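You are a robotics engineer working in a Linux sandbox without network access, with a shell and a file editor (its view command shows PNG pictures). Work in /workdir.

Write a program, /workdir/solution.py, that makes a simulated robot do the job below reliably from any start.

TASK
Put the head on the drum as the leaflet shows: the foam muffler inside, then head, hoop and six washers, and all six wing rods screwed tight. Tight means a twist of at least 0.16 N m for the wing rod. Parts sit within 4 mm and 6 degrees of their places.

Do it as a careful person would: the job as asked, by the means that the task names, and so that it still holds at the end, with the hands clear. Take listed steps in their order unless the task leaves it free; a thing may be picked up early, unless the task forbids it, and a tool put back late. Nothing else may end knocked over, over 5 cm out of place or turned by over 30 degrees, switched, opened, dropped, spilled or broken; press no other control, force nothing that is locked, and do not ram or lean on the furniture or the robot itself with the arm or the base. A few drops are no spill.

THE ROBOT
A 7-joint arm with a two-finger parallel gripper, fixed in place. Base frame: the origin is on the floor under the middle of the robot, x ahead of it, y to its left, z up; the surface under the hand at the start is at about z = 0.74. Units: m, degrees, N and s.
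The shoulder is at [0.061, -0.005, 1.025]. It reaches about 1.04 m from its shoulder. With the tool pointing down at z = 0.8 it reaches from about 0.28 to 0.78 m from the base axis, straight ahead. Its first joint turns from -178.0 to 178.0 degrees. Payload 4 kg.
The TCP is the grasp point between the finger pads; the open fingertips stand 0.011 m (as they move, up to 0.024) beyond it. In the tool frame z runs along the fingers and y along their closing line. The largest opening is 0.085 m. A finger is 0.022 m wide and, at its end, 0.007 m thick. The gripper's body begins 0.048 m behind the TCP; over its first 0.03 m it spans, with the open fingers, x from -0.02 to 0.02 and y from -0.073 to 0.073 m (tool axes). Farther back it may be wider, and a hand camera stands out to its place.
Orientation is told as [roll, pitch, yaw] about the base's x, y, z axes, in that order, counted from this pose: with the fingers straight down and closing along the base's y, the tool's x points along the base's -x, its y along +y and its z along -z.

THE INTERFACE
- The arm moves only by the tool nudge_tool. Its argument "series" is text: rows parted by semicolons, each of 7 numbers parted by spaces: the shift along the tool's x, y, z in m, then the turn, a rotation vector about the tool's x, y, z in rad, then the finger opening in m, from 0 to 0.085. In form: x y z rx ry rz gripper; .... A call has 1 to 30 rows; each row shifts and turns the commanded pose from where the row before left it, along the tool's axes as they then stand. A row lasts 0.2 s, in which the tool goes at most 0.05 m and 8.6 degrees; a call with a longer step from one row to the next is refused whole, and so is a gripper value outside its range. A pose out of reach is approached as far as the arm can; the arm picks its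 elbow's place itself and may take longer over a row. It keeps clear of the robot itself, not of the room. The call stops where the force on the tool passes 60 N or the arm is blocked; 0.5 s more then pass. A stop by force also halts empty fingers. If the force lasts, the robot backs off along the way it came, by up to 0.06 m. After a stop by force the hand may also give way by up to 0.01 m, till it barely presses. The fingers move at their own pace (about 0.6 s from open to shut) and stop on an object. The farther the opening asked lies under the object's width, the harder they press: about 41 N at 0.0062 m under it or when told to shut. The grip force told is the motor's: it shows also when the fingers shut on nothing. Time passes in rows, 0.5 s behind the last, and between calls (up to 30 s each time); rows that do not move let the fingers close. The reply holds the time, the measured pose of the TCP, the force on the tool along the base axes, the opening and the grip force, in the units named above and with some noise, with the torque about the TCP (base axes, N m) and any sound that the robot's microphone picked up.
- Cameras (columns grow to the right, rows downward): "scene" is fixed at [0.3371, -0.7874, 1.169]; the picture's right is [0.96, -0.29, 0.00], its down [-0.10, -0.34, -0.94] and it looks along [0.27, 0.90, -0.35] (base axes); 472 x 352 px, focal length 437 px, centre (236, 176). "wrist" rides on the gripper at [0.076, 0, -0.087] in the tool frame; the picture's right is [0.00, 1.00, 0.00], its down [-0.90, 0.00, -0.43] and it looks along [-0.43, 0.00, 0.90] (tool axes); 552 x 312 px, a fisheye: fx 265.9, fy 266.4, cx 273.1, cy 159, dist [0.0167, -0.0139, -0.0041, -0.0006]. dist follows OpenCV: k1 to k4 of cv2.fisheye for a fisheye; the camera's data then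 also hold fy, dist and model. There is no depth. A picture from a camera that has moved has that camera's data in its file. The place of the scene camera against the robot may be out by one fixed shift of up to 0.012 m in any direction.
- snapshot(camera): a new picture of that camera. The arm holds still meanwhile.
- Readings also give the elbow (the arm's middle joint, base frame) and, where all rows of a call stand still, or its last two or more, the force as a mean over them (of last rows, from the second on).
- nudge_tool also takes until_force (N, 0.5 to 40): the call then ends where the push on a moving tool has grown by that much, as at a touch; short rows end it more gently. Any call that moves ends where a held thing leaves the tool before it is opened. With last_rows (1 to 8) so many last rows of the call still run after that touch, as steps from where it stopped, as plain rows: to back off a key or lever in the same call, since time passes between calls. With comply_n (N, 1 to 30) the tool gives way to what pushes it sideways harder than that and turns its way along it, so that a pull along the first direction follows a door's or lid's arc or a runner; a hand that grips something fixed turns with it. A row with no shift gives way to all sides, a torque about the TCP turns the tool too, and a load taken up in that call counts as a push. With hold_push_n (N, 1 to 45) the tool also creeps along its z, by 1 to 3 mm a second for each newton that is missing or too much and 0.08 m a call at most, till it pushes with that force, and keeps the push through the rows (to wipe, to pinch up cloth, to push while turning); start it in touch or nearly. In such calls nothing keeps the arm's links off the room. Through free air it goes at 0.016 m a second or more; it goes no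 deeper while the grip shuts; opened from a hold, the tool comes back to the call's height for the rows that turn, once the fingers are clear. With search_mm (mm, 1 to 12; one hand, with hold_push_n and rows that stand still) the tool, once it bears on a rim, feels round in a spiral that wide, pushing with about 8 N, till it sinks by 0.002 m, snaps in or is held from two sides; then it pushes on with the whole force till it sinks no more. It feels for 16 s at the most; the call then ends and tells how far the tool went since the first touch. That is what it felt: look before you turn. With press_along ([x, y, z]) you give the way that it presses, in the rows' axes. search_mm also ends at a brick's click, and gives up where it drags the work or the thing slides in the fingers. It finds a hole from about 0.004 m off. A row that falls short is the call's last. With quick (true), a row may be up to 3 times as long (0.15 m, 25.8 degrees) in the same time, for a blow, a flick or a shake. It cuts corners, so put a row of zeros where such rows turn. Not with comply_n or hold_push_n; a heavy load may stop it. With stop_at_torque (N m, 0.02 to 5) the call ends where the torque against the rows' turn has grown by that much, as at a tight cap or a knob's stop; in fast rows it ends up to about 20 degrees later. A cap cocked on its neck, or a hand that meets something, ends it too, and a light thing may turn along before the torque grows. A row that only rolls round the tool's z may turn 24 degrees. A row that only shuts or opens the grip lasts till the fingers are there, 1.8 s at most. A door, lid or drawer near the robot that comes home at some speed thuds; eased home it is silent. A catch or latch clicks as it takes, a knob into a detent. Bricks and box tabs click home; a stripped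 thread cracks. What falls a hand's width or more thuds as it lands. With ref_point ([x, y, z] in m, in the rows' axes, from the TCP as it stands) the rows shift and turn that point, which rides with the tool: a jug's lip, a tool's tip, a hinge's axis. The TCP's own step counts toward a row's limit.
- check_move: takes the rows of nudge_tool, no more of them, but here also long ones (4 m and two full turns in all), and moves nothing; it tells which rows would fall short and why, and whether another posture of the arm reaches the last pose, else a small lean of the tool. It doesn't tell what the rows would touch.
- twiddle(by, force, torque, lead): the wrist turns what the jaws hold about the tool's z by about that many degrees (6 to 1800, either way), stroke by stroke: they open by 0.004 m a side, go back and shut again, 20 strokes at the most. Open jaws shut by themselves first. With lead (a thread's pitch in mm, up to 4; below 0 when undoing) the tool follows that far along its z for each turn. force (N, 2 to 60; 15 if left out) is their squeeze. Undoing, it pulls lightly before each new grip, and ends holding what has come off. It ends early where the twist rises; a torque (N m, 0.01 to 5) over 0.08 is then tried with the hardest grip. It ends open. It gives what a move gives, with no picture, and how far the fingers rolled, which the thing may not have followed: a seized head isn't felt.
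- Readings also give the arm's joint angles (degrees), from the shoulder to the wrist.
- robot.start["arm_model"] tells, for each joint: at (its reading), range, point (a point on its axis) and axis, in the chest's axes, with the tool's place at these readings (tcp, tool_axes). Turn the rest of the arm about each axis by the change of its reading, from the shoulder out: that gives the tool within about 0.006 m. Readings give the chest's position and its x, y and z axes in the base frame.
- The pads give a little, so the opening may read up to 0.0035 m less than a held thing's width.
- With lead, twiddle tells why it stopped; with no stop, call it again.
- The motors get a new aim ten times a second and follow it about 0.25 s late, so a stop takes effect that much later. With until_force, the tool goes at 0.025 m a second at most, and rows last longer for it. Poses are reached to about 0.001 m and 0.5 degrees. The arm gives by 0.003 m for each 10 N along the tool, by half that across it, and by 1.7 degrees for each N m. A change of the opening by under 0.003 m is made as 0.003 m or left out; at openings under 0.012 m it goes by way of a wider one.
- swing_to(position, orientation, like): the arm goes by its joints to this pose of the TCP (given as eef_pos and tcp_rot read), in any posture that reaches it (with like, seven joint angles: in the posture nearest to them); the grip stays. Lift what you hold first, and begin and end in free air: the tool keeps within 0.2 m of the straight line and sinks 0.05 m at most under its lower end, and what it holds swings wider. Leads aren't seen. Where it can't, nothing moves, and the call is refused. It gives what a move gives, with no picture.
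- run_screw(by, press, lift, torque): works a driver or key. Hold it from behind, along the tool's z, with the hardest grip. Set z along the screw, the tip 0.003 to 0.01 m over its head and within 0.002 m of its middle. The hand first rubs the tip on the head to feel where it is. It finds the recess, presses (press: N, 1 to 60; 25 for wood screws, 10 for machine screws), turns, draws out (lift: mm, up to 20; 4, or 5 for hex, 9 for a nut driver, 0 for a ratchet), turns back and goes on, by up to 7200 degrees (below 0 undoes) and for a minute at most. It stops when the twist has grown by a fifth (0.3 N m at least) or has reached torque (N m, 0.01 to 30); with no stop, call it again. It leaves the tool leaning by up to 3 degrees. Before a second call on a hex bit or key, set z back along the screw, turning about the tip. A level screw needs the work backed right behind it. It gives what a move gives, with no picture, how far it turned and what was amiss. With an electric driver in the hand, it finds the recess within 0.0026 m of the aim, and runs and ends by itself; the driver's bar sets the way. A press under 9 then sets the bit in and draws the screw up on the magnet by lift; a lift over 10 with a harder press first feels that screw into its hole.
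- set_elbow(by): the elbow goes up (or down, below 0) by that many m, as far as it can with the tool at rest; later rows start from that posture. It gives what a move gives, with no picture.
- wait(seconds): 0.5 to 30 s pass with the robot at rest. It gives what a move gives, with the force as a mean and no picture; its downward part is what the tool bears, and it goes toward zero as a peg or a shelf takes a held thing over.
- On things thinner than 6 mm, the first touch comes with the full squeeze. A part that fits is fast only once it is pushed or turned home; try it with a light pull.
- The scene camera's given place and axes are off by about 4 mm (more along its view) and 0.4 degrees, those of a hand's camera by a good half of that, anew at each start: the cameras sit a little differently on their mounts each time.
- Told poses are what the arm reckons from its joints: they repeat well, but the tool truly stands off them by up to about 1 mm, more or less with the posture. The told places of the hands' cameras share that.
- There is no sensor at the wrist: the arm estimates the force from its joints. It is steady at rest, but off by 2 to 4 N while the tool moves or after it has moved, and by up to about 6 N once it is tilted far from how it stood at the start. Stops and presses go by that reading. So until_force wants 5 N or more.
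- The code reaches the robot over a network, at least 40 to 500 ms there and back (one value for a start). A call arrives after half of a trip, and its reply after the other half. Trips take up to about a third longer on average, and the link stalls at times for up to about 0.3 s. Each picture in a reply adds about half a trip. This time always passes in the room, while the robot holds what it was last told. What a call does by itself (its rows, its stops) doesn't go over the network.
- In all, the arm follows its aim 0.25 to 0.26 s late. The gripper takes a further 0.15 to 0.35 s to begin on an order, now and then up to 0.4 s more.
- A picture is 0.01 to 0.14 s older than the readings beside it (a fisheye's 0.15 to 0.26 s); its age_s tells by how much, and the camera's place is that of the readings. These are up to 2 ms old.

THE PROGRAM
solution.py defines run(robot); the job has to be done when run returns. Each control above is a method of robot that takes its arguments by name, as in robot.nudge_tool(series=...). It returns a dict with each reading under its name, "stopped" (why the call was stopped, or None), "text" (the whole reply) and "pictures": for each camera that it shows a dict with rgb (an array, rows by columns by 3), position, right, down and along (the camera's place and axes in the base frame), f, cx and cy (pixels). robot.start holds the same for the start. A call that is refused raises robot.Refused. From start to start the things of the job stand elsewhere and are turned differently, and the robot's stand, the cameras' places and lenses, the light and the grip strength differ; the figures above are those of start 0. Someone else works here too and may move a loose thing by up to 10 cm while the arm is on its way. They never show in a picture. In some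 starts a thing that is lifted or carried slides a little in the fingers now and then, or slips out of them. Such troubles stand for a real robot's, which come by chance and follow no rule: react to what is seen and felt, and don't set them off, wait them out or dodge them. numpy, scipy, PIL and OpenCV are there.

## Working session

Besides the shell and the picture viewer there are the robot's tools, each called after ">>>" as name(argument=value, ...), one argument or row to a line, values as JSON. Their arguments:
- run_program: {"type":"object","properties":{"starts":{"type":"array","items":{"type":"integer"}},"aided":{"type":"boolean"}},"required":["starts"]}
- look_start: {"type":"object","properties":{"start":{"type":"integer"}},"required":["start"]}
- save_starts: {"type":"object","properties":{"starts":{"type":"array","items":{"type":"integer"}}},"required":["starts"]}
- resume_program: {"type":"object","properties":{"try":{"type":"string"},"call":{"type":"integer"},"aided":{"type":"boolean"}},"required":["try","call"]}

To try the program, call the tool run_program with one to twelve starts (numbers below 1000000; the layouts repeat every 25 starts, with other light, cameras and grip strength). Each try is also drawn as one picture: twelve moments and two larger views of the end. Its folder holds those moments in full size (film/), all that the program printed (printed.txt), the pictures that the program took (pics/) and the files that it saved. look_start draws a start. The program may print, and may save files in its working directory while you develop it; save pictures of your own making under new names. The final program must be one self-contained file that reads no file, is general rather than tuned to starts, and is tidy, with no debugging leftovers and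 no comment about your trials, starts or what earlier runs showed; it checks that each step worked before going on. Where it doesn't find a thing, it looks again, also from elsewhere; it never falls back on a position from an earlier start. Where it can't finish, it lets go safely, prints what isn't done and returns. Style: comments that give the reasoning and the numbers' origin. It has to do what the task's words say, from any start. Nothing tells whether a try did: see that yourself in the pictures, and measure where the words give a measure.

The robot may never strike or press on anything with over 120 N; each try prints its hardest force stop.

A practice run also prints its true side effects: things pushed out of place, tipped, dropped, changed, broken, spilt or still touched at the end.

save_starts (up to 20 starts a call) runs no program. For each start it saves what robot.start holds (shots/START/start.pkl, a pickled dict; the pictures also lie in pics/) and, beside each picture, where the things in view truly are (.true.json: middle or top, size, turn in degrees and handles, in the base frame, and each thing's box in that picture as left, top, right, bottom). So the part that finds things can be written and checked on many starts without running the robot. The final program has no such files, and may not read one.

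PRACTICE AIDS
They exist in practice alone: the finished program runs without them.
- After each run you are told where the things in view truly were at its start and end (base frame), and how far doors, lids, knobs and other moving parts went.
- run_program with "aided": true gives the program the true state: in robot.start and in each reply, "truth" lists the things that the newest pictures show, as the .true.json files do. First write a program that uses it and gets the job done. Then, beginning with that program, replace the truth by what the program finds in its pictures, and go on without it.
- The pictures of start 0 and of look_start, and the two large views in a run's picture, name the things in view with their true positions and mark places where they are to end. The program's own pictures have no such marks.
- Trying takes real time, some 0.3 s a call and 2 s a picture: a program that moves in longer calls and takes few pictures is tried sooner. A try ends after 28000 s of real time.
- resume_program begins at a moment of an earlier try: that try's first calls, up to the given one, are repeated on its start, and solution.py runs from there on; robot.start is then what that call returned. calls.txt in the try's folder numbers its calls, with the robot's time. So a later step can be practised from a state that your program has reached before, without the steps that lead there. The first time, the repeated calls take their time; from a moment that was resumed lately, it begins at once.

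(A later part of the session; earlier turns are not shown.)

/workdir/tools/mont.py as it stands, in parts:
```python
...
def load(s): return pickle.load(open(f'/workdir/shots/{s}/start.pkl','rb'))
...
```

View /workdir/view/m_wrist1.png

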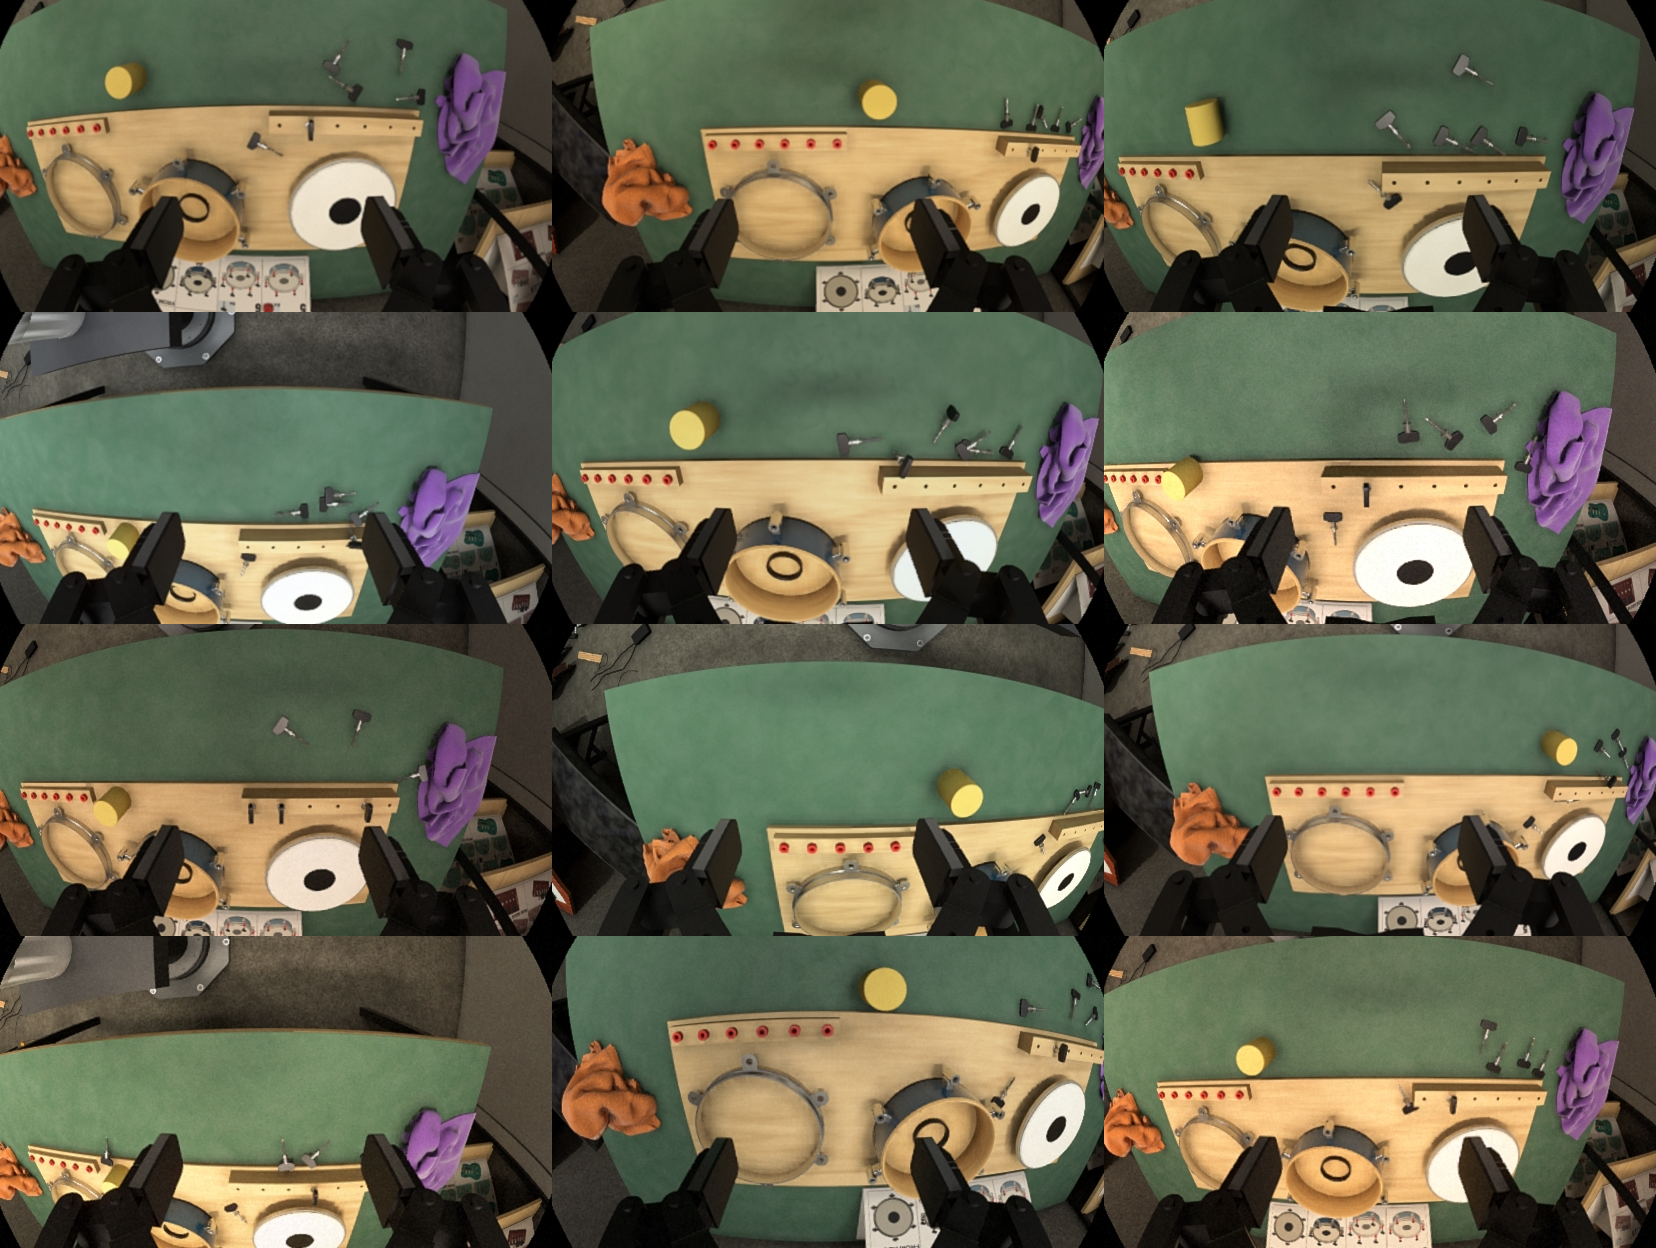

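View /workdir/view/m_scene1.png

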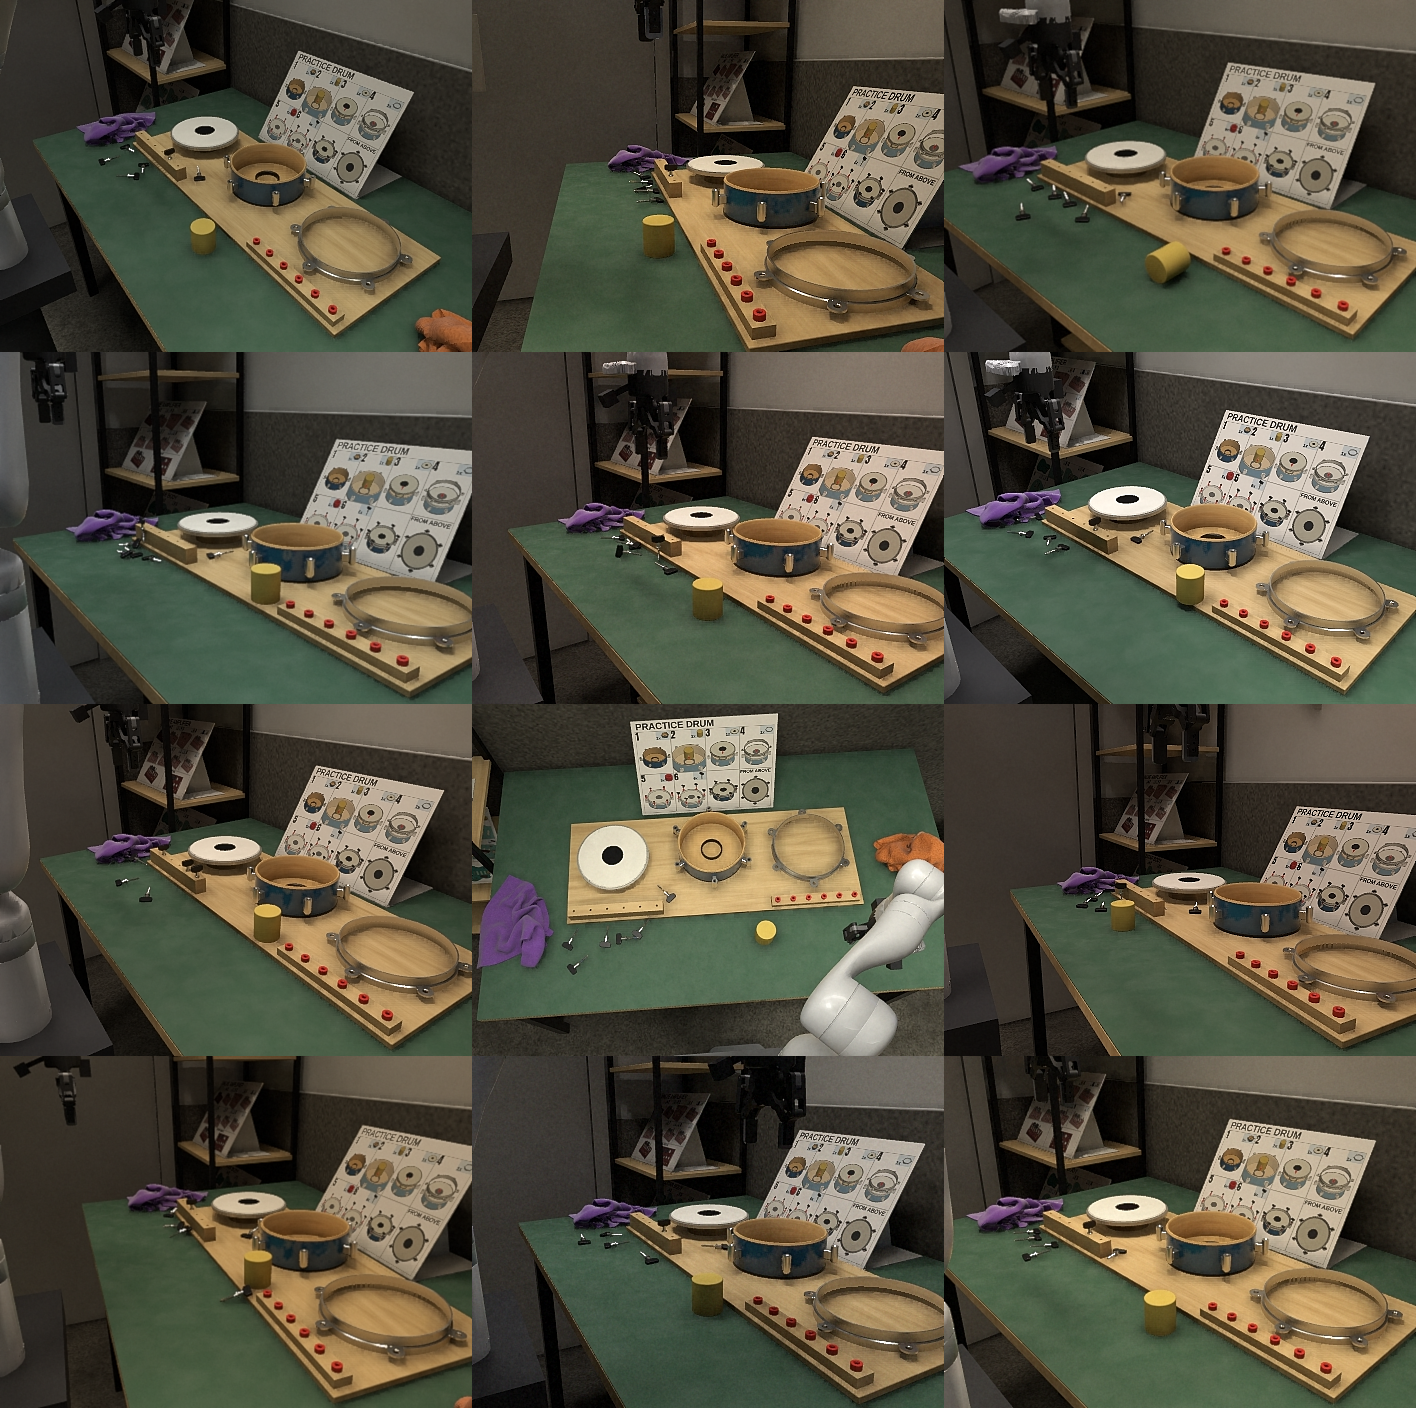

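```bash
cd /workdir; cat > tools/truths.py <<'E'
import json, pickle, numpy as np
for s in range(25):
    d=pickle.load(open(f'shots/{s}/start.pkl','rb'))
    th={}
    for cam in ['scene','wrist']:
        for t in json.load(open(f'shots/{s}/pics/000_{cam}.true.json'))['things']:
            th[(t['name'],tuple(t['centre']))]=t
    print('== start',s,d['eef_pos'],d['tcp_rot'],'chestz',d['chest position'][2],'J',d['joint angles'])
    for k,t in sorted(th.items()):
        if 'washer' in k[0] or 'hoop' in k[0]: continue
        if 'yaw' not in t: print('   ',{a:b for a,b in t.items() if a!='box'}); continue
        print('   ',t['name'][-5:],*t['centre'],t['yaw'],t['tilt'],*t['foot_top_z'])
E
python3 tools/truths.py
```

```text
== start 0 [0.5215, -0.0872, 1.0444] [0.0, 0.0, 0.0] chestz 1.0248 J [13.8, 24.9, 38.6, 79.4, -15.4, 81.0, -155.3]
     head 0.73 0.36 0.794 -90.0 0 0.787 0.8
    shell 0.743 0.065 0.791 -90.0 0 0.754 0.829
    ffler 0.507 -0.07 0.77 41.0 0 0.74 0.801
    g rod 0.46 0.469 0.75 120.0 75 0.726 0.774
    g rod 0.488 0.46 0.747 39.0 96 0.737 0.757
    g rod 0.507 0.319 0.747 -74.0 96 0.737 0.756
    g rod 0.527 0.202 0.748 19.0 80 0.728 0.767
    g rod 0.543 0.356 0.772 -91.0 14 0.738 0.806
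    g rod 0.566 0.282 0.79 0.0 0 0.757 0.822
== start 1 [0.4565, 0.0484, 1.0274] [0.0, 0.1, 0.0] chestz 1.0248 J [-36.8, 25.7, -64.2, 92.5, 23.6, 76.9, 149.3]
     head 0.68 0.31 0.794 -90.0 0 0.787 0.8
    board 0.658 0.015 0.769 -90.0 0 0.74 0.799
    ffler 0.457 -0.088 0.77 141.0 0 0.74 0.801
    g rod 0.449 0.315 0.747 -130.0 96 0.737 0.756
    g rod 0.455 0.215 0.747 -97.0 96 0.737 0.757
    g rod 0.478 0.351 0.748 -152.0 79 0.727 0.769
    g rod 0.537 0.222 0.789 -25.0 7 0.755 0.823
    g rod 0.541 0.171 0.761 157.0 96 0.751 0.771
    g rod 0.556 0.49 0.747 -57.0 96 0.737 0.756
== start 2 [0.3011, 0.2954, 1.026] [0.0, 0.0, 0.1] chestz 1.0249 J [50.4, 11.5, -0.2, 97.4, 0.0, 71.1, 129.5]
     head 0.68 0.36 0.794 -90.0 0 0.787 0.8
    ffler 0.503 -0.045 0.784 -100.0 0 0.754 0.815
    g rod 0.442 0.501 0.747 -59.0 96 0.737 0.756
    g rod 0.453 0.299 0.747 -34.0 96 0.737 0.757
    g rod 0.457 0.411 0.747 -77.0 96 0.737 0.756
    g rod 0.482 0.448 0.758 -90.0 60 0.726 0.789
    g rod 0.495 0.218 0.761 5.0 96 0.751 0.77
== start 3 [0.4804, -0.1626, 1.0158] [0.0, 0.0, -0.1] chestz 1.0248 J [7.4, 24.0, 42.7, 87.3, -16.6, 75.2, -143.0]
     head 0.68 0.46 0.794 -90.0 0 0.787 0.8
    ffler 0.428 0.034 0.77 -19.0 0 0.74 0.801
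    {'name': 'orange band t-shirt', 'centre': [0.62, -0.449, 0.775], 'corners': [[0.556, -0.551, 0.747], [0.705, -0.488, 0.75], [0.688, -0.341, 0.744], [0.52, -0.421, 0.746]], 'top_z': 0.868, 'own_corners': [[0.624, -0.369, 0.742], [0.643, -0.444, 0.741], [0.522, -0.466, 0.741], [0.693, -0.389, 0.743]], 'lies_open': 0.17, 'neck': [0.567, -0.541, 0.742]}
    g rod 0.446 0.451 0.747 155.0 96 0.737 0.756
    g rod 0.449 0.387 0.747 144.0 96 0.737 0.756
    g rod 0.477 0.586 0.747 -14.0 96 0.737 0.757
    g rod 0.516 0.382 0.79 0.0 0 0.757 0.822
    g rod 0.516 0.429 0.79 0.0 0 0.757 0.822
    g rod 0.57 0.31 0.761 -153.0 96 0.751 0.771
== start 4 [0.4128, -0.3056, 1.0991] [0.0, 0.0, 0.0] chestz 1.0248 J [-27.7, 21.6, 21.1, 70.8, -7.6, 88.9, -132.4]
     head 0.68 0.26 0.794 -90.0 0 0.787 0.8
    ffler 0.43 -0.14 0.77 -128.0 0 0.74 0.801
    g rod 0.369 0.395 0.747 179.0 96 0.737 0.757
    g rod 0.387 0.275 0.747 131.0 96 0.737 0.756
    g rod 0.466 0.284 0.747 128.0 96 0.737 0.756
    g rod 0.491 0.426 0.747 -123.0 81 0.729 0.765
    g rod 0.525 0.115 0.79 -82.0 1 0.757 0.822
    g rod 0.551 0.166 0.761 9.0 96 0.751 0.771
== start 5 [0.3542, 0.2938, 1.0109] [0.0, 0.0, 0.0] chestz 1.0249 J [42.5, 16.7, -3.1, 93.4, 0.9, 69.9, 134.3]
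     head 0.226 0.806 0.794 -45.0 0 0.787 0.8
    shell 0.444 0.607 0.791 -45.0 0 0.754 0.829
    ffler 0.409 0.4 0.784 -135.0 0 0.754 0.815
    g rod 0.017 0.803 0.757 25.0 60 0.727 0.788
    g rod 0.037 0.701 0.751 -23.0 104 0.737 0.765
    g rod 0.071 0.622 0.747 70.0 96 0.737 0.757
    g rod 0.118 0.655 0.789 -58.0 4 0.756 0.822
    g rod 0.183 0.534 0.747 -74.0 96 0.737 0.756
    g rod 0.194 0.656 0.761 -148.0 96 0.751 0.771
== start 6 [0.4592, 0.0227, 1.0579] [0.0, 0.0, 0.0] chestz 1.025 J [-45.3, 43.4, -95.5, 88.1, 43.4, 95.1, 132.6]
     head 0.806 -0.226 0.794 -135.0 0 0.787 0.8
    ffler 0.534 -0.172 0.77 3.0 0 0.74 0.801
    g rod 0.591 -0.15 0.747 104.0 96 0.737 0.756
    g rod 0.594 -0.083 0.747 108.0 96 0.737 0.756
    g rod 0.602 -0.199 0.79 -45.0 0 0.757 0.822
    g rod 0.661 -0.071 0.747 -87.0 96 0.737 0.757
    g rod 0.71 0.017 0.747 -68.0 96 0.737 0.757
    g rod 0.735 -0.066 0.79 -45.0 0 0.757 0.822
== start 7 [0.4603, 0.0027, 1.0966] [0.0, -0.1, -0.1] chestz 1.0249 J [-47.1, 28.2, -76.9, 82.1, 27.4, 90.7, 152.2]
     head 0.68 0.36 0.794 -90.0 0 0.787 0.8
    shell 0.693 0.065 0.791 -90.0 0 0.754 0.829
    ffler 0.42 -0.031 0.77 -150.0 0 0.74 0.801
    g rod 0.351 0.466 0.747 124.0 96 0.737 0.757
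    g rod 0.419 0.338 0.747 20.0 96 0.737 0.756
    g rod 0.427 0.502 0.747 -82.0 96 0.737 0.757
    g rod 0.464 0.396 0.747 -135.0 81 0.729 0.765
    g rod 0.516 0.282 0.79 0.0 0 0.757 0.822
    g rod 0.591 0.219 0.761 68.0 96 0.751 0.771
== start 8 [0.4682, -0.2754, 1.0366] [0.0, 0.0, 0.0] chestz 1.0246 J [-15.9, 27.1, 29.9, 75.5, -13.3, 80.8, -134.8]
     head 0.73 0.16 0.794 -90.0 0 0.787 0.8
    shell 0.743 -0.135 0.791 -90.0 0 0.754 0.829
    ffler 0.506 -0.25 0.77 -49.0 0 0.74 0.801
    g rod 0.464 0.197 0.747 4.0 96 0.737 0.756
    g rod 0.466 0.263 0.747 97.0 96 0.737 0.756
    g rod 0.487 -0.039 0.747 -48.0 96 0.737 0.757
    g rod 0.504 0.264 0.747 102.0 96 0.737 0.757
    g rod 0.516 0.219 0.75 -107.0 75 0.734 0.766
    g rod 0.566 0.082 0.79 0.0 0 0.757 0.822
== start 9 [0.5203, -0.1564, 1.0083] [0.0, 0.0, -0.1] chestz 1.0249 J [6.1, 29.0, 40.7, 81.0, -19.0, 77.0, -144.8]
     head 0.68 0.31 0.794 -90.0 0 0.787 0.8
    shell 0.693 0.015 0.791 -90.0 0 0.754 0.829
    ffler 0.423 -0.115 0.77 67.0 0 0.74 0.801
    g rod 0.383 0.371 0.747 -85.0 96 0.737 0.757
    g rod 0.438 0.248 0.747 -139.0 96 0.737 0.756
    g rod 0.472 0.166 0.747 -173.0 96 0.737 0.757
    g rod 0.484 0.429 0.749 159.0 78 0.726 0.771
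    g rod 0.516 0.232 0.79 0.0 0 0.757 0.822
    g rod 0.569 0.479 0.747 132.0 96 0.737 0.757
== start 10 [0.5384, 0.0748, 1.0201] [-0.1, 0.0, 0.0] chestz 1.025 J [-21.6, 35.0, -54.7, 77.5, 28.3, 81.6, 148.0]
     head 0.68 0.26 0.794 -90.0 0 0.787 0.8
    board 0.658 -0.035 0.769 -90.0 0 0.74 0.799
    ffler 0.446 -0.161 0.77 -140.0 0 0.74 0.801
    g rod 0.4 0.335 0.747 -12.0 96 0.737 0.756
    g rod 0.432 0.424 0.746 -16.0 90 0.737 0.756
    g rod 0.449 0.254 0.747 19.0 96 0.737 0.757
    g rod 0.457 0.362 0.747 16.0 96 0.737 0.757
    g rod 0.516 0.135 0.79 0.0 0 0.757 0.822
    g rod 0.516 0.182 0.79 0.0 0 0.757 0.822
== start 11 [0.4561, 0.0587, 1.0526] [0.0, 0.0, 0.0] chestz 1.0248 J [-35.3, 24.2, -64.1, 89.0, 22.0, 80.6, 149.6]
     head 0.73 0.21 0.794 -90.0 0 0.787 0.8
    board 0.708 -0.085 0.769 -90.0 0 0.74 0.799
    ffler 0.576 -0.185 0.784 -90.0 0 0.754 0.815
    g rod 0.474 0.262 0.747 -44.0 96 0.737 0.757
    g rod 0.484 0.113 0.747 -103.0 96 0.737 0.757
    g rod 0.491 0.361 0.747 -28.0 96 0.737 0.756
    g rod 0.566 0.132 0.79 0.0 0 0.757 0.822
    g rod 0.566 0.32 0.79 0.0 0 0.757 0.822
    g rod 0.665 0.062 0.761 34.0 96 0.751 0.771
== start 12 [0.4575, 0.0242, 1.1081] [0.0, -0.1, 0.0] chestz 1.0249 J [-44.7, 30.0, -81.4, 80.5, 29.8, 94.0, 146.9]
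     head 0.68 0.16 0.794 -90.0 0 0.787 0.8
    board 0.658 -0.135 0.769 -90.0 0 0.74 0.799
    ffler 0.432 -0.23 0.77 -162.0 0 0.74 0.801
    g rod 0.399 0.254 0.747 82.0 96 0.737 0.756
    g rod 0.405 0.136 0.747 61.0 96 0.737 0.757
    g rod 0.458 0.148 0.747 -29.0 96 0.737 0.756
    g rod 0.472 0.28 0.747 -173.0 96 0.737 0.757
    g rod 0.516 0.082 0.79 0.0 0 0.757 0.822
    g rod 0.567 0.013 0.761 -27.0 96 0.751 0.771
== start 13 [0.4214, -0.0369, 1.1069] [-0.1, 0.0, 0.0] chestz 1.0248 J [56.5, 30.8, 102.5, 89.6, -30.2, 96.7, -135.8]
     head 0.68 0.46 0.794 -90.0 0 0.787 0.8
    ffler 0.437 0.048 0.77 75.0 0 0.74 0.801
    g rod 0.455 0.335 0.747 -72.0 96 0.737 0.756
    g rod 0.455 0.513 0.747 -95.0 96 0.737 0.756
    g rod 0.458 0.422 0.747 -90.0 96 0.737 0.756
    g rod 0.459 0.454 0.746 143.0 83 0.731 0.762
    g rod 0.459 0.589 0.747 31.0 96 0.737 0.757
    g rod 0.516 0.382 0.79 0.0 0 0.757 0.822
== start 14 [0.4037, 0.1119, 1.0192] [0.0, 0.1, 0.0] chestz 1.0247 J [-26.4, 16.7, -56.4, 100.1, 14.6, 71.1, 146.4]
     head 0.68 0.26 0.794 -90.0 0 0.787 0.8
    board 0.658 -0.035 0.769 -90.0 0 0.74 0.799
    ffler 0.427 -0.157 0.767 -89.0 90 0.728 0.806
    g rod 0.368 0.25 0.747 -26.0 96 0.737 0.757
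    g rod 0.459 0.139 0.747 132.0 96 0.737 0.756
    g rod 0.464 0.369 0.747 -5.0 96 0.737 0.757
    g rod 0.474 0.23 0.747 -22.0 96 0.737 0.757
    g rod 0.476 0.289 0.747 -30.0 96 0.737 0.757
    g rod 0.552 0.119 0.761 132.0 96 0.751 0.771
== start 15 [0.2562, 0.3814, 1.0806] [0.0, 0.0, 0.0] chestz 1.0248 J [60.7, 16.2, -2.7, 80.9, 0.7, 82.9, 116.7]
     head 0.68 0.46 0.794 -90.0 0 0.787 0.8
    ffler 0.526 0.065 0.784 -90.0 0 0.754 0.815
    g rod 0.429 0.509 0.746 -177.0 84 0.731 0.761
    g rod 0.449 0.501 0.747 6.0 96 0.737 0.756
    g rod 0.469 0.417 0.747 6.0 96 0.737 0.756
    g rod 0.469 0.565 0.748 -139.0 80 0.728 0.768
    g rod 0.497 0.532 0.789 83.0 2 0.757 0.822
    g rod 0.597 0.323 0.761 -108.0 96 0.751 0.771
== start 16 [0.4659, 0.1358, 1.0186] [-0.1, -0.1, 0.0] chestz 1.0247 J [-8.9, 22.4, -39.2, 89.2, 14.7, 73.5, 147.7]
     head 0.73 0.36 0.794 -90.0 0 0.787 0.8
    board 0.708 0.065 0.769 -90.0 0 0.74 0.799
    ffler 0.479 -0.045 0.77 -41.0 0 0.74 0.801
    g rod 0.489 0.315 0.75 161.0 75 0.726 0.774
    g rod 0.506 0.46 0.747 -109.0 96 0.737 0.756
    g rod 0.511 0.374 0.753 -139.0 96 0.742 0.765
    g rod 0.516 0.189 0.747 -170.0 96 0.737 0.756
    g rod 0.527 0.386 0.747 -3.0 96 0.737 0.757
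    g rod 0.533 0.245 0.772 161.0 1 0.74 0.805
== start 17 [0.4157, 0.1966, 1.0225] [-0.1, -0.1, 0.0] chestz 1.0251 J [0.2, 19.1, -39.1, 92.5, 12.6, 72.8, 138.6]
     head 0.68 0.26 0.794 -90.0 0 0.787 0.8
    board 0.658 -0.035 0.769 -90.0 0 0.74 0.799
    ffler 0.508 -0.136 0.784 -45.0 0 0.754 0.815
    g rod 0.421 0.384 0.747 43.0 96 0.737 0.757
    g rod 0.436 0.238 0.747 99.0 96 0.737 0.757
    g rod 0.45 0.292 0.747 143.0 96 0.737 0.757
    g rod 0.484 0.447 0.749 -101.0 95 0.737 0.76
    g rod 0.516 0.182 0.79 0.0 0 0.757 0.822
    g rod 0.615 0.123 0.761 -90.0 96 0.751 0.771
== start 18 [0.3734, 0.2688, 1.0787] [0.0, 0.0, 0.0] chestz 1.0244 J [31.9, 14.5, -11.4, 83.9, 2.9, 81.8, 136.7]
     head 0.68 0.36 0.794 -90.0 0 0.787 0.8
    ffler 0.526 -0.035 0.784 -90.0 0 0.754 0.815
    g rod 0.398 0.408 0.747 76.0 96 0.737 0.756
    g rod 0.408 0.301 0.747 -34.0 96 0.737 0.757
    g rod 0.48 0.526 0.748 -165.0 78 0.73 0.767
    g rod 0.516 0.235 0.79 0.0 0 0.757 0.822
    g rod 0.516 0.282 0.79 0.0 0 0.757 0.822
    g rod 0.516 0.423 0.79 0.0 0 0.757 0.822
== start 19 [0.3701, -0.2729, 1.0145] [0.0, 0.0, 0.0] chestz 1.0246 J [-33.3, 16.0, 10.9, 93.7, -3.1, 70.6, -135.2]
     head 0.73 0.36 0.794 -90.0 0 0.787 0.8
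    ffler 0.47 -0.067 0.77 -1.0 0 0.74 0.801
    g rod 0.426 0.462 0.747 -143.0 96 0.737 0.757
    g rod 0.489 0.326 0.747 179.0 96 0.737 0.757
    g rod 0.499 0.385 0.747 81.0 96 0.737 0.756
    g rod 0.499 0.484 0.747 -122.0 96 0.737 0.757
    g rod 0.517 0.282 0.747 -130.0 96 0.737 0.757
    g rod 0.617 0.212 0.761 -48.0 96 0.751 0.771
== start 20 [0.4149, -0.1998, 1.1141] [0.0, 0.0, -0.1] chestz 1.0247 J [-10.2, 13.0, 25.6, 80.1, -5.6, 88.1, -144.7]
     head 0.73 0.31 0.794 -90.0 0 0.787 0.8
    ffler 0.471 0.166 0.77 -69.0 0 0.74 0.801
    g rod 0.45 0.396 0.747 -41.0 96 0.737 0.757
    g rod 0.479 0.34 0.747 153.0 96 0.737 0.756
    g rod 0.496 0.446 0.747 134.0 96 0.737 0.756
    g rod 0.535 0.346 0.772 -31.0 0 0.74 0.805
    g rod 0.599 0.237 0.763 -153.0 77 0.74 0.787
    g rod 0.67 0.169 0.761 -34.0 96 0.751 0.771
== start 21 [0.2286, 0.3986, 1.0592] [0.0, 0.1, 0.0] chestz 1.025 J [66.6, 17.2, -0.4, 83.4, 0.1, 79.4, 113.0]
     head 0.68 0.46 0.794 -90.0 0 0.787 0.8
    ffler 0.533 0.067 0.784 -89.0 0 0.754 0.815
    g rod 0.462 0.485 0.747 -128.0 81 0.729 0.765
    g rod 0.465 0.422 0.75 -82.0 75 0.735 0.765
    g rod 0.475 0.041 0.752 -101.0 72 0.735 0.769
    g rod 0.49 0.606 0.747 -40.0 96 0.737 0.757
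    g rod 0.516 0.476 0.79 0.0 0 0.757 0.822
    g rod 0.631 0.322 0.761 -55.0 96 0.751 0.771
== start 22 [0.5192, -0.12, 1.0445] [0.0, 0.0, 0.0] chestz 1.0248 J [10.6, 25.9, 40.7, 78.4, -16.7, 81.7, -150.4]
     head 0.68 0.36 0.794 -90.0 0 0.787 0.8
    shell 0.693 0.065 0.791 -90.0 0 0.754 0.829
    ffler 0.457 -0.044 0.77 94.0 0 0.74 0.801
    g rod 0.364 0.462 0.747 173.0 96 0.737 0.756
    g rod 0.429 0.38 0.747 -102.0 96 0.737 0.757
    g rod 0.442 0.461 0.747 35.0 96 0.737 0.756
    g rod 0.457 0.251 0.747 7.0 96 0.737 0.757
    g rod 0.516 0.282 0.79 0.0 0 0.757 0.822
    g rod 0.613 0.209 0.761 69.0 96 0.751 0.771
== start 23 [0.3875, 0.2477, 1.1176] [0.1, 0.0, 0.0] chestz 1.0249 J [32.4, 13.4, -6.0, 78.0, 1.3, 88.6, 141.8]
     head 0.68 0.46 0.794 -90.0 0 0.787 0.8
    board 0.658 0.165 0.769 -90.0 0 0.74 0.799
    ffler 0.439 0.036 0.77 14.0 0 0.74 0.801
    g rod 0.414 0.452 0.747 78.0 96 0.737 0.756
    g rod 0.438 0.552 0.747 -100.0 96 0.737 0.756
    g rod 0.45 0.487 0.747 -108.0 96 0.737 0.756
    g rod 0.457 0.597 0.747 -106.0 96 0.737 0.756
    g rod 0.516 0.382 0.79 0.0 0 0.757 0.822
    g rod 0.531 0.306 0.761 117.0 96 0.751 0.771
== start 24 [0.4309, 0.158, 1.1006] [-0.1, 0.0, 0.0] chestz 1.025 J [-19.7, 23.3, -64.9, 80.8, 21.0, 89.1, 136.3]
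     head 0.73 0.31 0.794 -90.0 0 0.787 0.8
    board 0.708 0.015 0.769 -90.0 0 0.74 0.799
    ffler 0.512 -0.097 0.777 150.0 17 0.737 0.817
    g rod 0.45 0.42 0.747 -24.0 96 0.737 0.756
    g rod 0.457 0.234 0.747 108.0 96 0.737 0.756
    g rod 0.511 0.215 0.751 -176.0 77 0.728 0.774
    g rod 0.539 0.366 0.772 -63.0 5 0.739 0.806
    g rod 0.555 0.473 0.746 142.0 89 0.736 0.756
    g rod 0.633 0.169 0.761 -8.0 96 0.751 0.771
```

```bash
mkdir -p /workdir/src /workdir/exp; cd /workdir; cat > exp/base.py <<'E'
import numpy as np, cv2, pickle, json
from scipy.spatial.transform import Rotation as Rot
np.set_printoptions(precision=4, suppress=True, linewidth=160)
DOWN = np.diag([-1.0, 1.0, -1.0])
def unit(v):
    v=np.asarray(v,float); return v/np.linalg.norm(v)
def rot_of(rpy): return Rot.from_euler('xyz', rpy, degrees=True).as_matrix() @ DOWN
def rpy_of(R): return Rot.from_matrix(R @ DOWN.T).as_euler('xyz', degrees=True)
def tool(yaw=0, lean=0, roll=0):
    # lean>0: fingers point outward along heading yaw
    return (Rot.from_euler('z',yaw,degrees=True)*Rot.from_euler('y',-lean,degrees=True)).as_matrix() @ DOWN @ Rot.from_euler('z',roll,degrees=True).as_matrix()
class Arm:
    def __init__(s, robot):
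        s.r=robot; s.take(robot.start); s.grip=min(0.085,robot.start['opening']); s.n=0; s.shots=[]
    def take(s, rep):
        s.rep=rep; s.p=np.array(rep['eef_pos']); s.R=rot_of(rep['tcp_rot']); s.q=np.array(rep['joint angles']); s.f=np.array(rep['wrist_force']); return rep
    def rows(s,p,R,grip,step=0.045,turn=8.0,p0=None,R0=None):
        p0=s.p if p0 is None else p0; R0=s.R if R0 is None else R0
        rv=Rot.from_matrix(R0.T@R).as_rotvec(); d=np.asarray(p)-p0
        n=max(1,int(np.ceil(max(np.linalg.norm(d)/step,np.degrees(np.linalg.norm(rv))/turn))))
        out=[]
        for i in range(n):
            Ri=R0@Rot.from_rotvec(rv*i/n).as_matrix()
            out.append(list(Ri.T@d/n)+list(rv/n)+[grip])
        return out
    def send(s,rows,**k):
        for i in range(0,len(rows),30):
            rep=s.take(s.r.nudge_tool(series='; '.join(' '.join('%.6f'%x for x in r) for r in rows[i:i+30]),**k))
            if rep['stopped']: print('STOP',rep['stopped']); break
        return rep
    def move(s,p,R=None,grip=None,step=0.045,turn=8.0,**k):
        R=s.R if R is None else R
        if grip is not None: s.grip=grip
        rep=s.send(s.rows(p,R,s.grip,step,turn),**k)
        print('move',np.array(p),'->',s.p,'err',(s.p-p)*1000,'rot %.2f'%np.degrees(Rot.from_matrix(s.R.T@R).magnitude()),'F',s.f,'op',rep['opening'],'q',s.q,'t',rep['clock'])
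        return rep
    def setgrip(s,g):
        s.grip=g; rep=s.send([[0]*6+[g]]); print('grip',g,rep['opening'],rep['grasp_force'],s.f,s.p); return rep
    def snap(s,cam='wrist',name=None):
        rep=s.r.snapshot(camera=cam); pic=rep['pictures'][cam]
        s.n+=1
        pickle.dump(dict(pic=pic,p=s.p,R=s.R,truth=rep.get('truth'),opening=s.rep['opening']),open('shot_%03d_%s.pkl'%(s.n,name or cam),'wb'))
        return pic
    def look(s,target,dist,yaw,lean,name=None):
        R=tool(yaw,lean); along=R@np.array([-0.431,0,0.9024]); cam=np.array(target)-dist*along
        s.move(cam-R@np.array([0.076,0,-0.087]),R); return s.snap(name=name)
E
cat > exp/e1.py <<'E'
def run(robot):
    a=Arm(robot)
    print(robot.start.get('truth'))
    r=a.move([0.6,0.065,1.05],tool(0,0))
    print(r['text']); print(r.keys(), r['pictures'].keys())
    a.snap()
    a.move([0.72,0.065,1.02],tool(0,35),grip=0.085); a.snap(name='leaf')
    a.move([0.66,0.065,0.93],tool(0,10)); a.snap(name='shell')
    a.move([0.60,0.065,0.87],tool(0,10)); a.snap(name='lug')
    a.move([0.58,0.0,0.90],tool(0,10))
    a.move([0.58,-0.20,0.90],tool(0,10)); a.snap(name='hoop')
    a.move([0.58,-0.20,0.82],tool(0,0)); a.snap(name='washers')
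    a.move([0.58,-0.20,0.92],tool(0,0))
    a.move([0.55,0.30,0.92],tool(0,0)); a.snap(name='rods')
    a.move([0.54,0.30,0.85],tool(0,0)); a.snap(name='rods2')
    a.move([0.62,0.30,0.88],tool(25,20)); a.snap(name='head')
    a.move([0.62,0.24,0.88],tool(50,20)); a.snap(name='head')
    a.snap('scene')
    a.move([0.55,0.24,0.98],tool(0,0))
E
cat exp/base.py exp/e1.py > solution.py
```

```text
(no output)
```

>>> run_program(
  starts=[0],
  aided=true,
)

```text
start 0: the program ran to its end; ended at 25 s after 24 calls; force stops 0; side effects: none; picture: runs/004_start0/film.png
truly, at the start (base frame, m): drum head middle [0.73, 0.36, 0.794], turned -90.0 degrees; foam muffler middle [0.507, -0.07, 0.77], turned 41.0 degrees; sleeve washer middle [0.566, -0.115, 0.773], turned -90.0 degrees; drum hoop middle [0.733, -0.23, 0.769], turned -90.0 degrees; sleeve washer middle [0.566, -0.16, 0.773], turned -90.0 degrees; sleeve washer middle [0.566, -0.25, 0.773], turned -90.0 degrees; sleeve washer middle [0.566, -0.205, 0.773], turned -90.0 degrees; sleeve washer middle [0.566, -0.295, 0.773], turned -90.0 degrees; sleeve washer middle [0.566, -0.34, 0.773], turned -90.0 degrees; wing rod middle [0.507, 0.319, 0.747], turned -74.0 degrees; wing rod middle [0.488, 0.46, 0.747], turned 39.0 degrees; wing rod middle [0.46, 0.469, 0.75], turned 120.0 degrees; wing rod middle [0.527, 0.202, 0.748], turned 19.0 degrees; wing rod middle [0.543, 0.356, 0.772], turned -91.0 degrees; wing rod middle [0.566, 0.282, 0.79], turned 0.0 degrees; drum shell middle [0.743, 0.065, 0.791], turned -90.0 degrees
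truly, at the end (base frame, m): drum head middle [0.73, 0.36, 0.794], turned -90.0 degrees; foam muffler middle [0.507, -0.07, 0.77], turned 41.0 degrees; sleeve washer middle [0.566, -0.115, 0.773], turned -90.0 degrees; drum hoop middle [0.733, -0.23, 0.769], turned -90.0 degrees; sleeve washer middle [0.566, -0.16, 0.773], turned -90.0 degrees; sleeve washer middle [0.566, -0.25, 0.773], turned -90.0 degrees; sleeve washer middle [0.566, -0.205, 0.773], turned -90.0 degrees; sleeve washer middle [0.566, -0.295, 0.773], turned -90.0 degrees; sleeve washer middle [0.566, -0.34, 0.773], turned -90.0 degrees; wing rod middle [0.507, 0.319, 0.747], turned -74.0 degrees; wing rod middle [0.488, 0.46, 0.747], turned 39.0 degrees; wing rod middle [0.46, 0.469, 0.75], turned 120.0 degrees; wing rod middle [0.527, 0.202, 0.748], turned 19.0 degrees; wing rod middle [0.543, 0.356, 0.772], turned -91.0 degrees; wing rod middle [0.566, 0.282, 0.79], turned 0.0 degrees; drum work board middle [0.708, 0.065, 0.769], turned -90.0 degrees
9, 61.0, -19.8, 89.2, -173.3]
elbow: [0.2872, 0.094, 1.3661]
joints allow a turn about the tool's z of: [10.0, -360.0]
chest position: [-0.0, -0.0, 1.0248]
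chest axes: [[1.0, 0.0, 0.0], [0.0, 1.0, 0.0], [0.0, 0.0, 1.0]]
dict_keys(['stopped', 'text', 'clock', 'eef_pos', 'tcp_rot', 'wrist_force', 'ft_torque', 'opening', 'grasp_force', 'joint angles', 'elbow', "joints allow a turn about the tool's z of", 'chest position', 'chest axes', 'truth', 'pictures']) dict_keys([])
move [0.72  0.065 1.02 ] -> [0.7194 0.0656 1.0196] err [-0.6  0.6 -0.4] rot 0.14 F [-1.2 -1.1 -0.8] op 0.0851 q [  33.3   31.7   41.4   86.1  -32.2   36.5 -162.3] t 4.8
move [0.66  0.065 0.93 ] -> [0.6601 0.0643 0.9293] err [ 0.1 -0.7 -0.7] rot 0.20 F [-1.3 -0.4 -0.1] op 0.0851 q [  27.7   42.1   40.1   75.4  -29.6   62.5 -165.8] t 6.5
move [0.6   0.065 0.87 ] -> [0.5999 0.066  0.8708] err [-0.1  1.   0.8] rot 0.40 F [-0.3  0.8  0.1] op 0.0851 q [  31.5   39.    38.5   94.2  -31.9   46.9 -161.1] t 7.7
move [0.58 0.   0.9 ] -> [ 0.5799 -0.0007  0.8992] err [-0.1 -0.7 -0.8] rot 0.26 F [-0.5 -0.7 -0.7] op 0.0851 q [  25.3   34.    39.7   96.7  -30.1   49.5 -153.9] t 8.9
move [ 0.58 -0.2   0.9 ] -> [ 0.5802 -0.2006  0.9003] err [ 0.2 -0.6  0.3] rot 0.31 F [-0.6 -0.1 -0.1] op 0.0851 q [  -1.3   38.4   37.2   87.5  -33.5   56.  -131.3] t 10.6
move [ 0.58 -0.2   0.82] -> [ 0.5808 -0.2006  0.8208] err [ 0.8 -0.6  0.8] rot 0.67 F [-1.9  0.1 -0.6] op 0.0851 q [  -0.9   49.9   37.2   81.4  -32.3   59.  -135.7] t 11.9
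move [ 0.58 -0.2   0.92] -> [ 0.5793 -0.1998  0.9206] err [-0.7  0.2  0.6] rot 0.10 F [ 0.1  0.7 -1. ] op 0.0851 q [  -0.3   43.1   40.3   74.4  -27.7   72.2 -138.7] t 13.2
move [0.55 0.3  0.92] -> [0.5498 0.2994 0.9197] err [-0.2 -0.6 -0.3] rot 0.14 F [-0.1  0.4  0.2] op 0.0851 q [  62.8   59.5   78.4   70.6  -57.7   90.3 -175.3] t 17.0
move [0.54 0.3  0.85] -> [0.5391 0.3013 0.8501] err [-0.9  1.3  0.1] rot 0.14 F [-0.3  0.1 -0.1] op 0.0851 q [  65.    64.1   76.1   78.   -61.7   83.1 -171.8] t 18.9
move [0.62 0.3  0.88] -> [0.6208 0.2993 0.8797] err [ 0.8 -0.7 -0.3] rot 0.25 F [-0.6 -1.4  0. ] op 0.0851 q [  64.4   58.8   74.1   85.8  -70.8   63.6 -137.1] t 20.8
move [0.62 0.24 0.88] -> [0.62   0.2407 0.88  ] err [0.  0.7 0. ] rot 0.31 F [-0.8  0.6  0.9] op 0.0851 q [  53.1   53.5   67.1   89.   -71.7   67.2 -100.6] t 22.4
move [0.55 0.24 0.98] -> [0.5505 0.2399 0.9806] err [ 0.5 -0.1  0.6] rot 0.51 F [-0.4  0.4 -0.5] op 0.0851 q [  60.2   54.3   83.    71.   -53.6   95.3 -169.9] t 24.8
```

```bash
cd /workdir; ls runs/004_start0 runs/004_start0/pics; cat runs/004_start0/calls.txt | cut -c1-150 | head -8; cat > tools/show.py <<'E'
import sys, cv2, numpy as np
# usage: show.py out scale cols files...
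out,sc,cols=sys.argv[1],float(sys.argv[2]),int(sys.argv[3])
ims=[cv2.imread(f) for f in sys.argv[4:]]
H=max(i.shape[0] for i in ims);W=max(i.shape[1] for i in ims)
ims=[cv2.resize(cv2.copyMakeBorder(i,0,H-i.shape[0],0,W-i.shape[1],0),None,fx=sc,fy=sc,interpolation=cv2.INTER_CUBIC) for i in ims]
while len(ims)%cols: ims.append(np.zeros_like(ims[0]))
cv2.imwrite(out,np.vstack([np.hstack(ims[i:i+cols]) for i in range(0,len(ims),cols)]))
E

```

```text
runs/004_start0:
calls.txt
film
film.png
pics
printed.txt
shot_001_wrist.pkl
shot_002_leaf.pkl
shot_003_shell.pkl
shot_004_lug.pkl
shot_005_hoop.pkl
shot_006_washers.pkl
shot_007_rods.pkl
shot_008_rods2.pkl
shot_009_head.pkl
shot_010_head.pkl
shot_011_scene.pkl
solution.py

runs/004_start0/pics:
000_scene.json
000_scene.png
000_wrist.json
000_wrist.png
002_wrist.json
002_wrist.png
004_wrist.json
004_wrist.png
007_wrist.json
007_wrist.png
009_wrist.json
009_wrist.png
012_wrist.json
012_wrist.png
015_wrist.json
015_wrist.png
019_wrist.json
019_wrist.png
021_wrist.json
021_wrist.png
023_wrist.json
023_wrist.png
026_wrist.json
026_wrist.png
027_scene.json
027_scene.png
1 2.1 s nudge_tool
2 2.2 s snapshot
3 4.8 s nudge_tool
4 4.9 s snapshot
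5 6.5 s nudge_tool
6 6.7 s snapshot
7 7.7 s nudge_tool
8 7.9 s snapshot
```

```bash
cd /workdir; P=runs/004_start0/pics; python3 tools/show.py view/a.png 1.5 2 $P/002_wrist.png $P/004_wrist.png $P/007_wrist.png $P/009_wrist.png $P/012_wrist.png $P/015_wrist.png;  python3 tools/show.py view/b.png 1.5 2 $P/019_wrist.png $P/021_wrist.png $P/023_wrist.png $P/026_wrist.png
```

```text
(no output)
```

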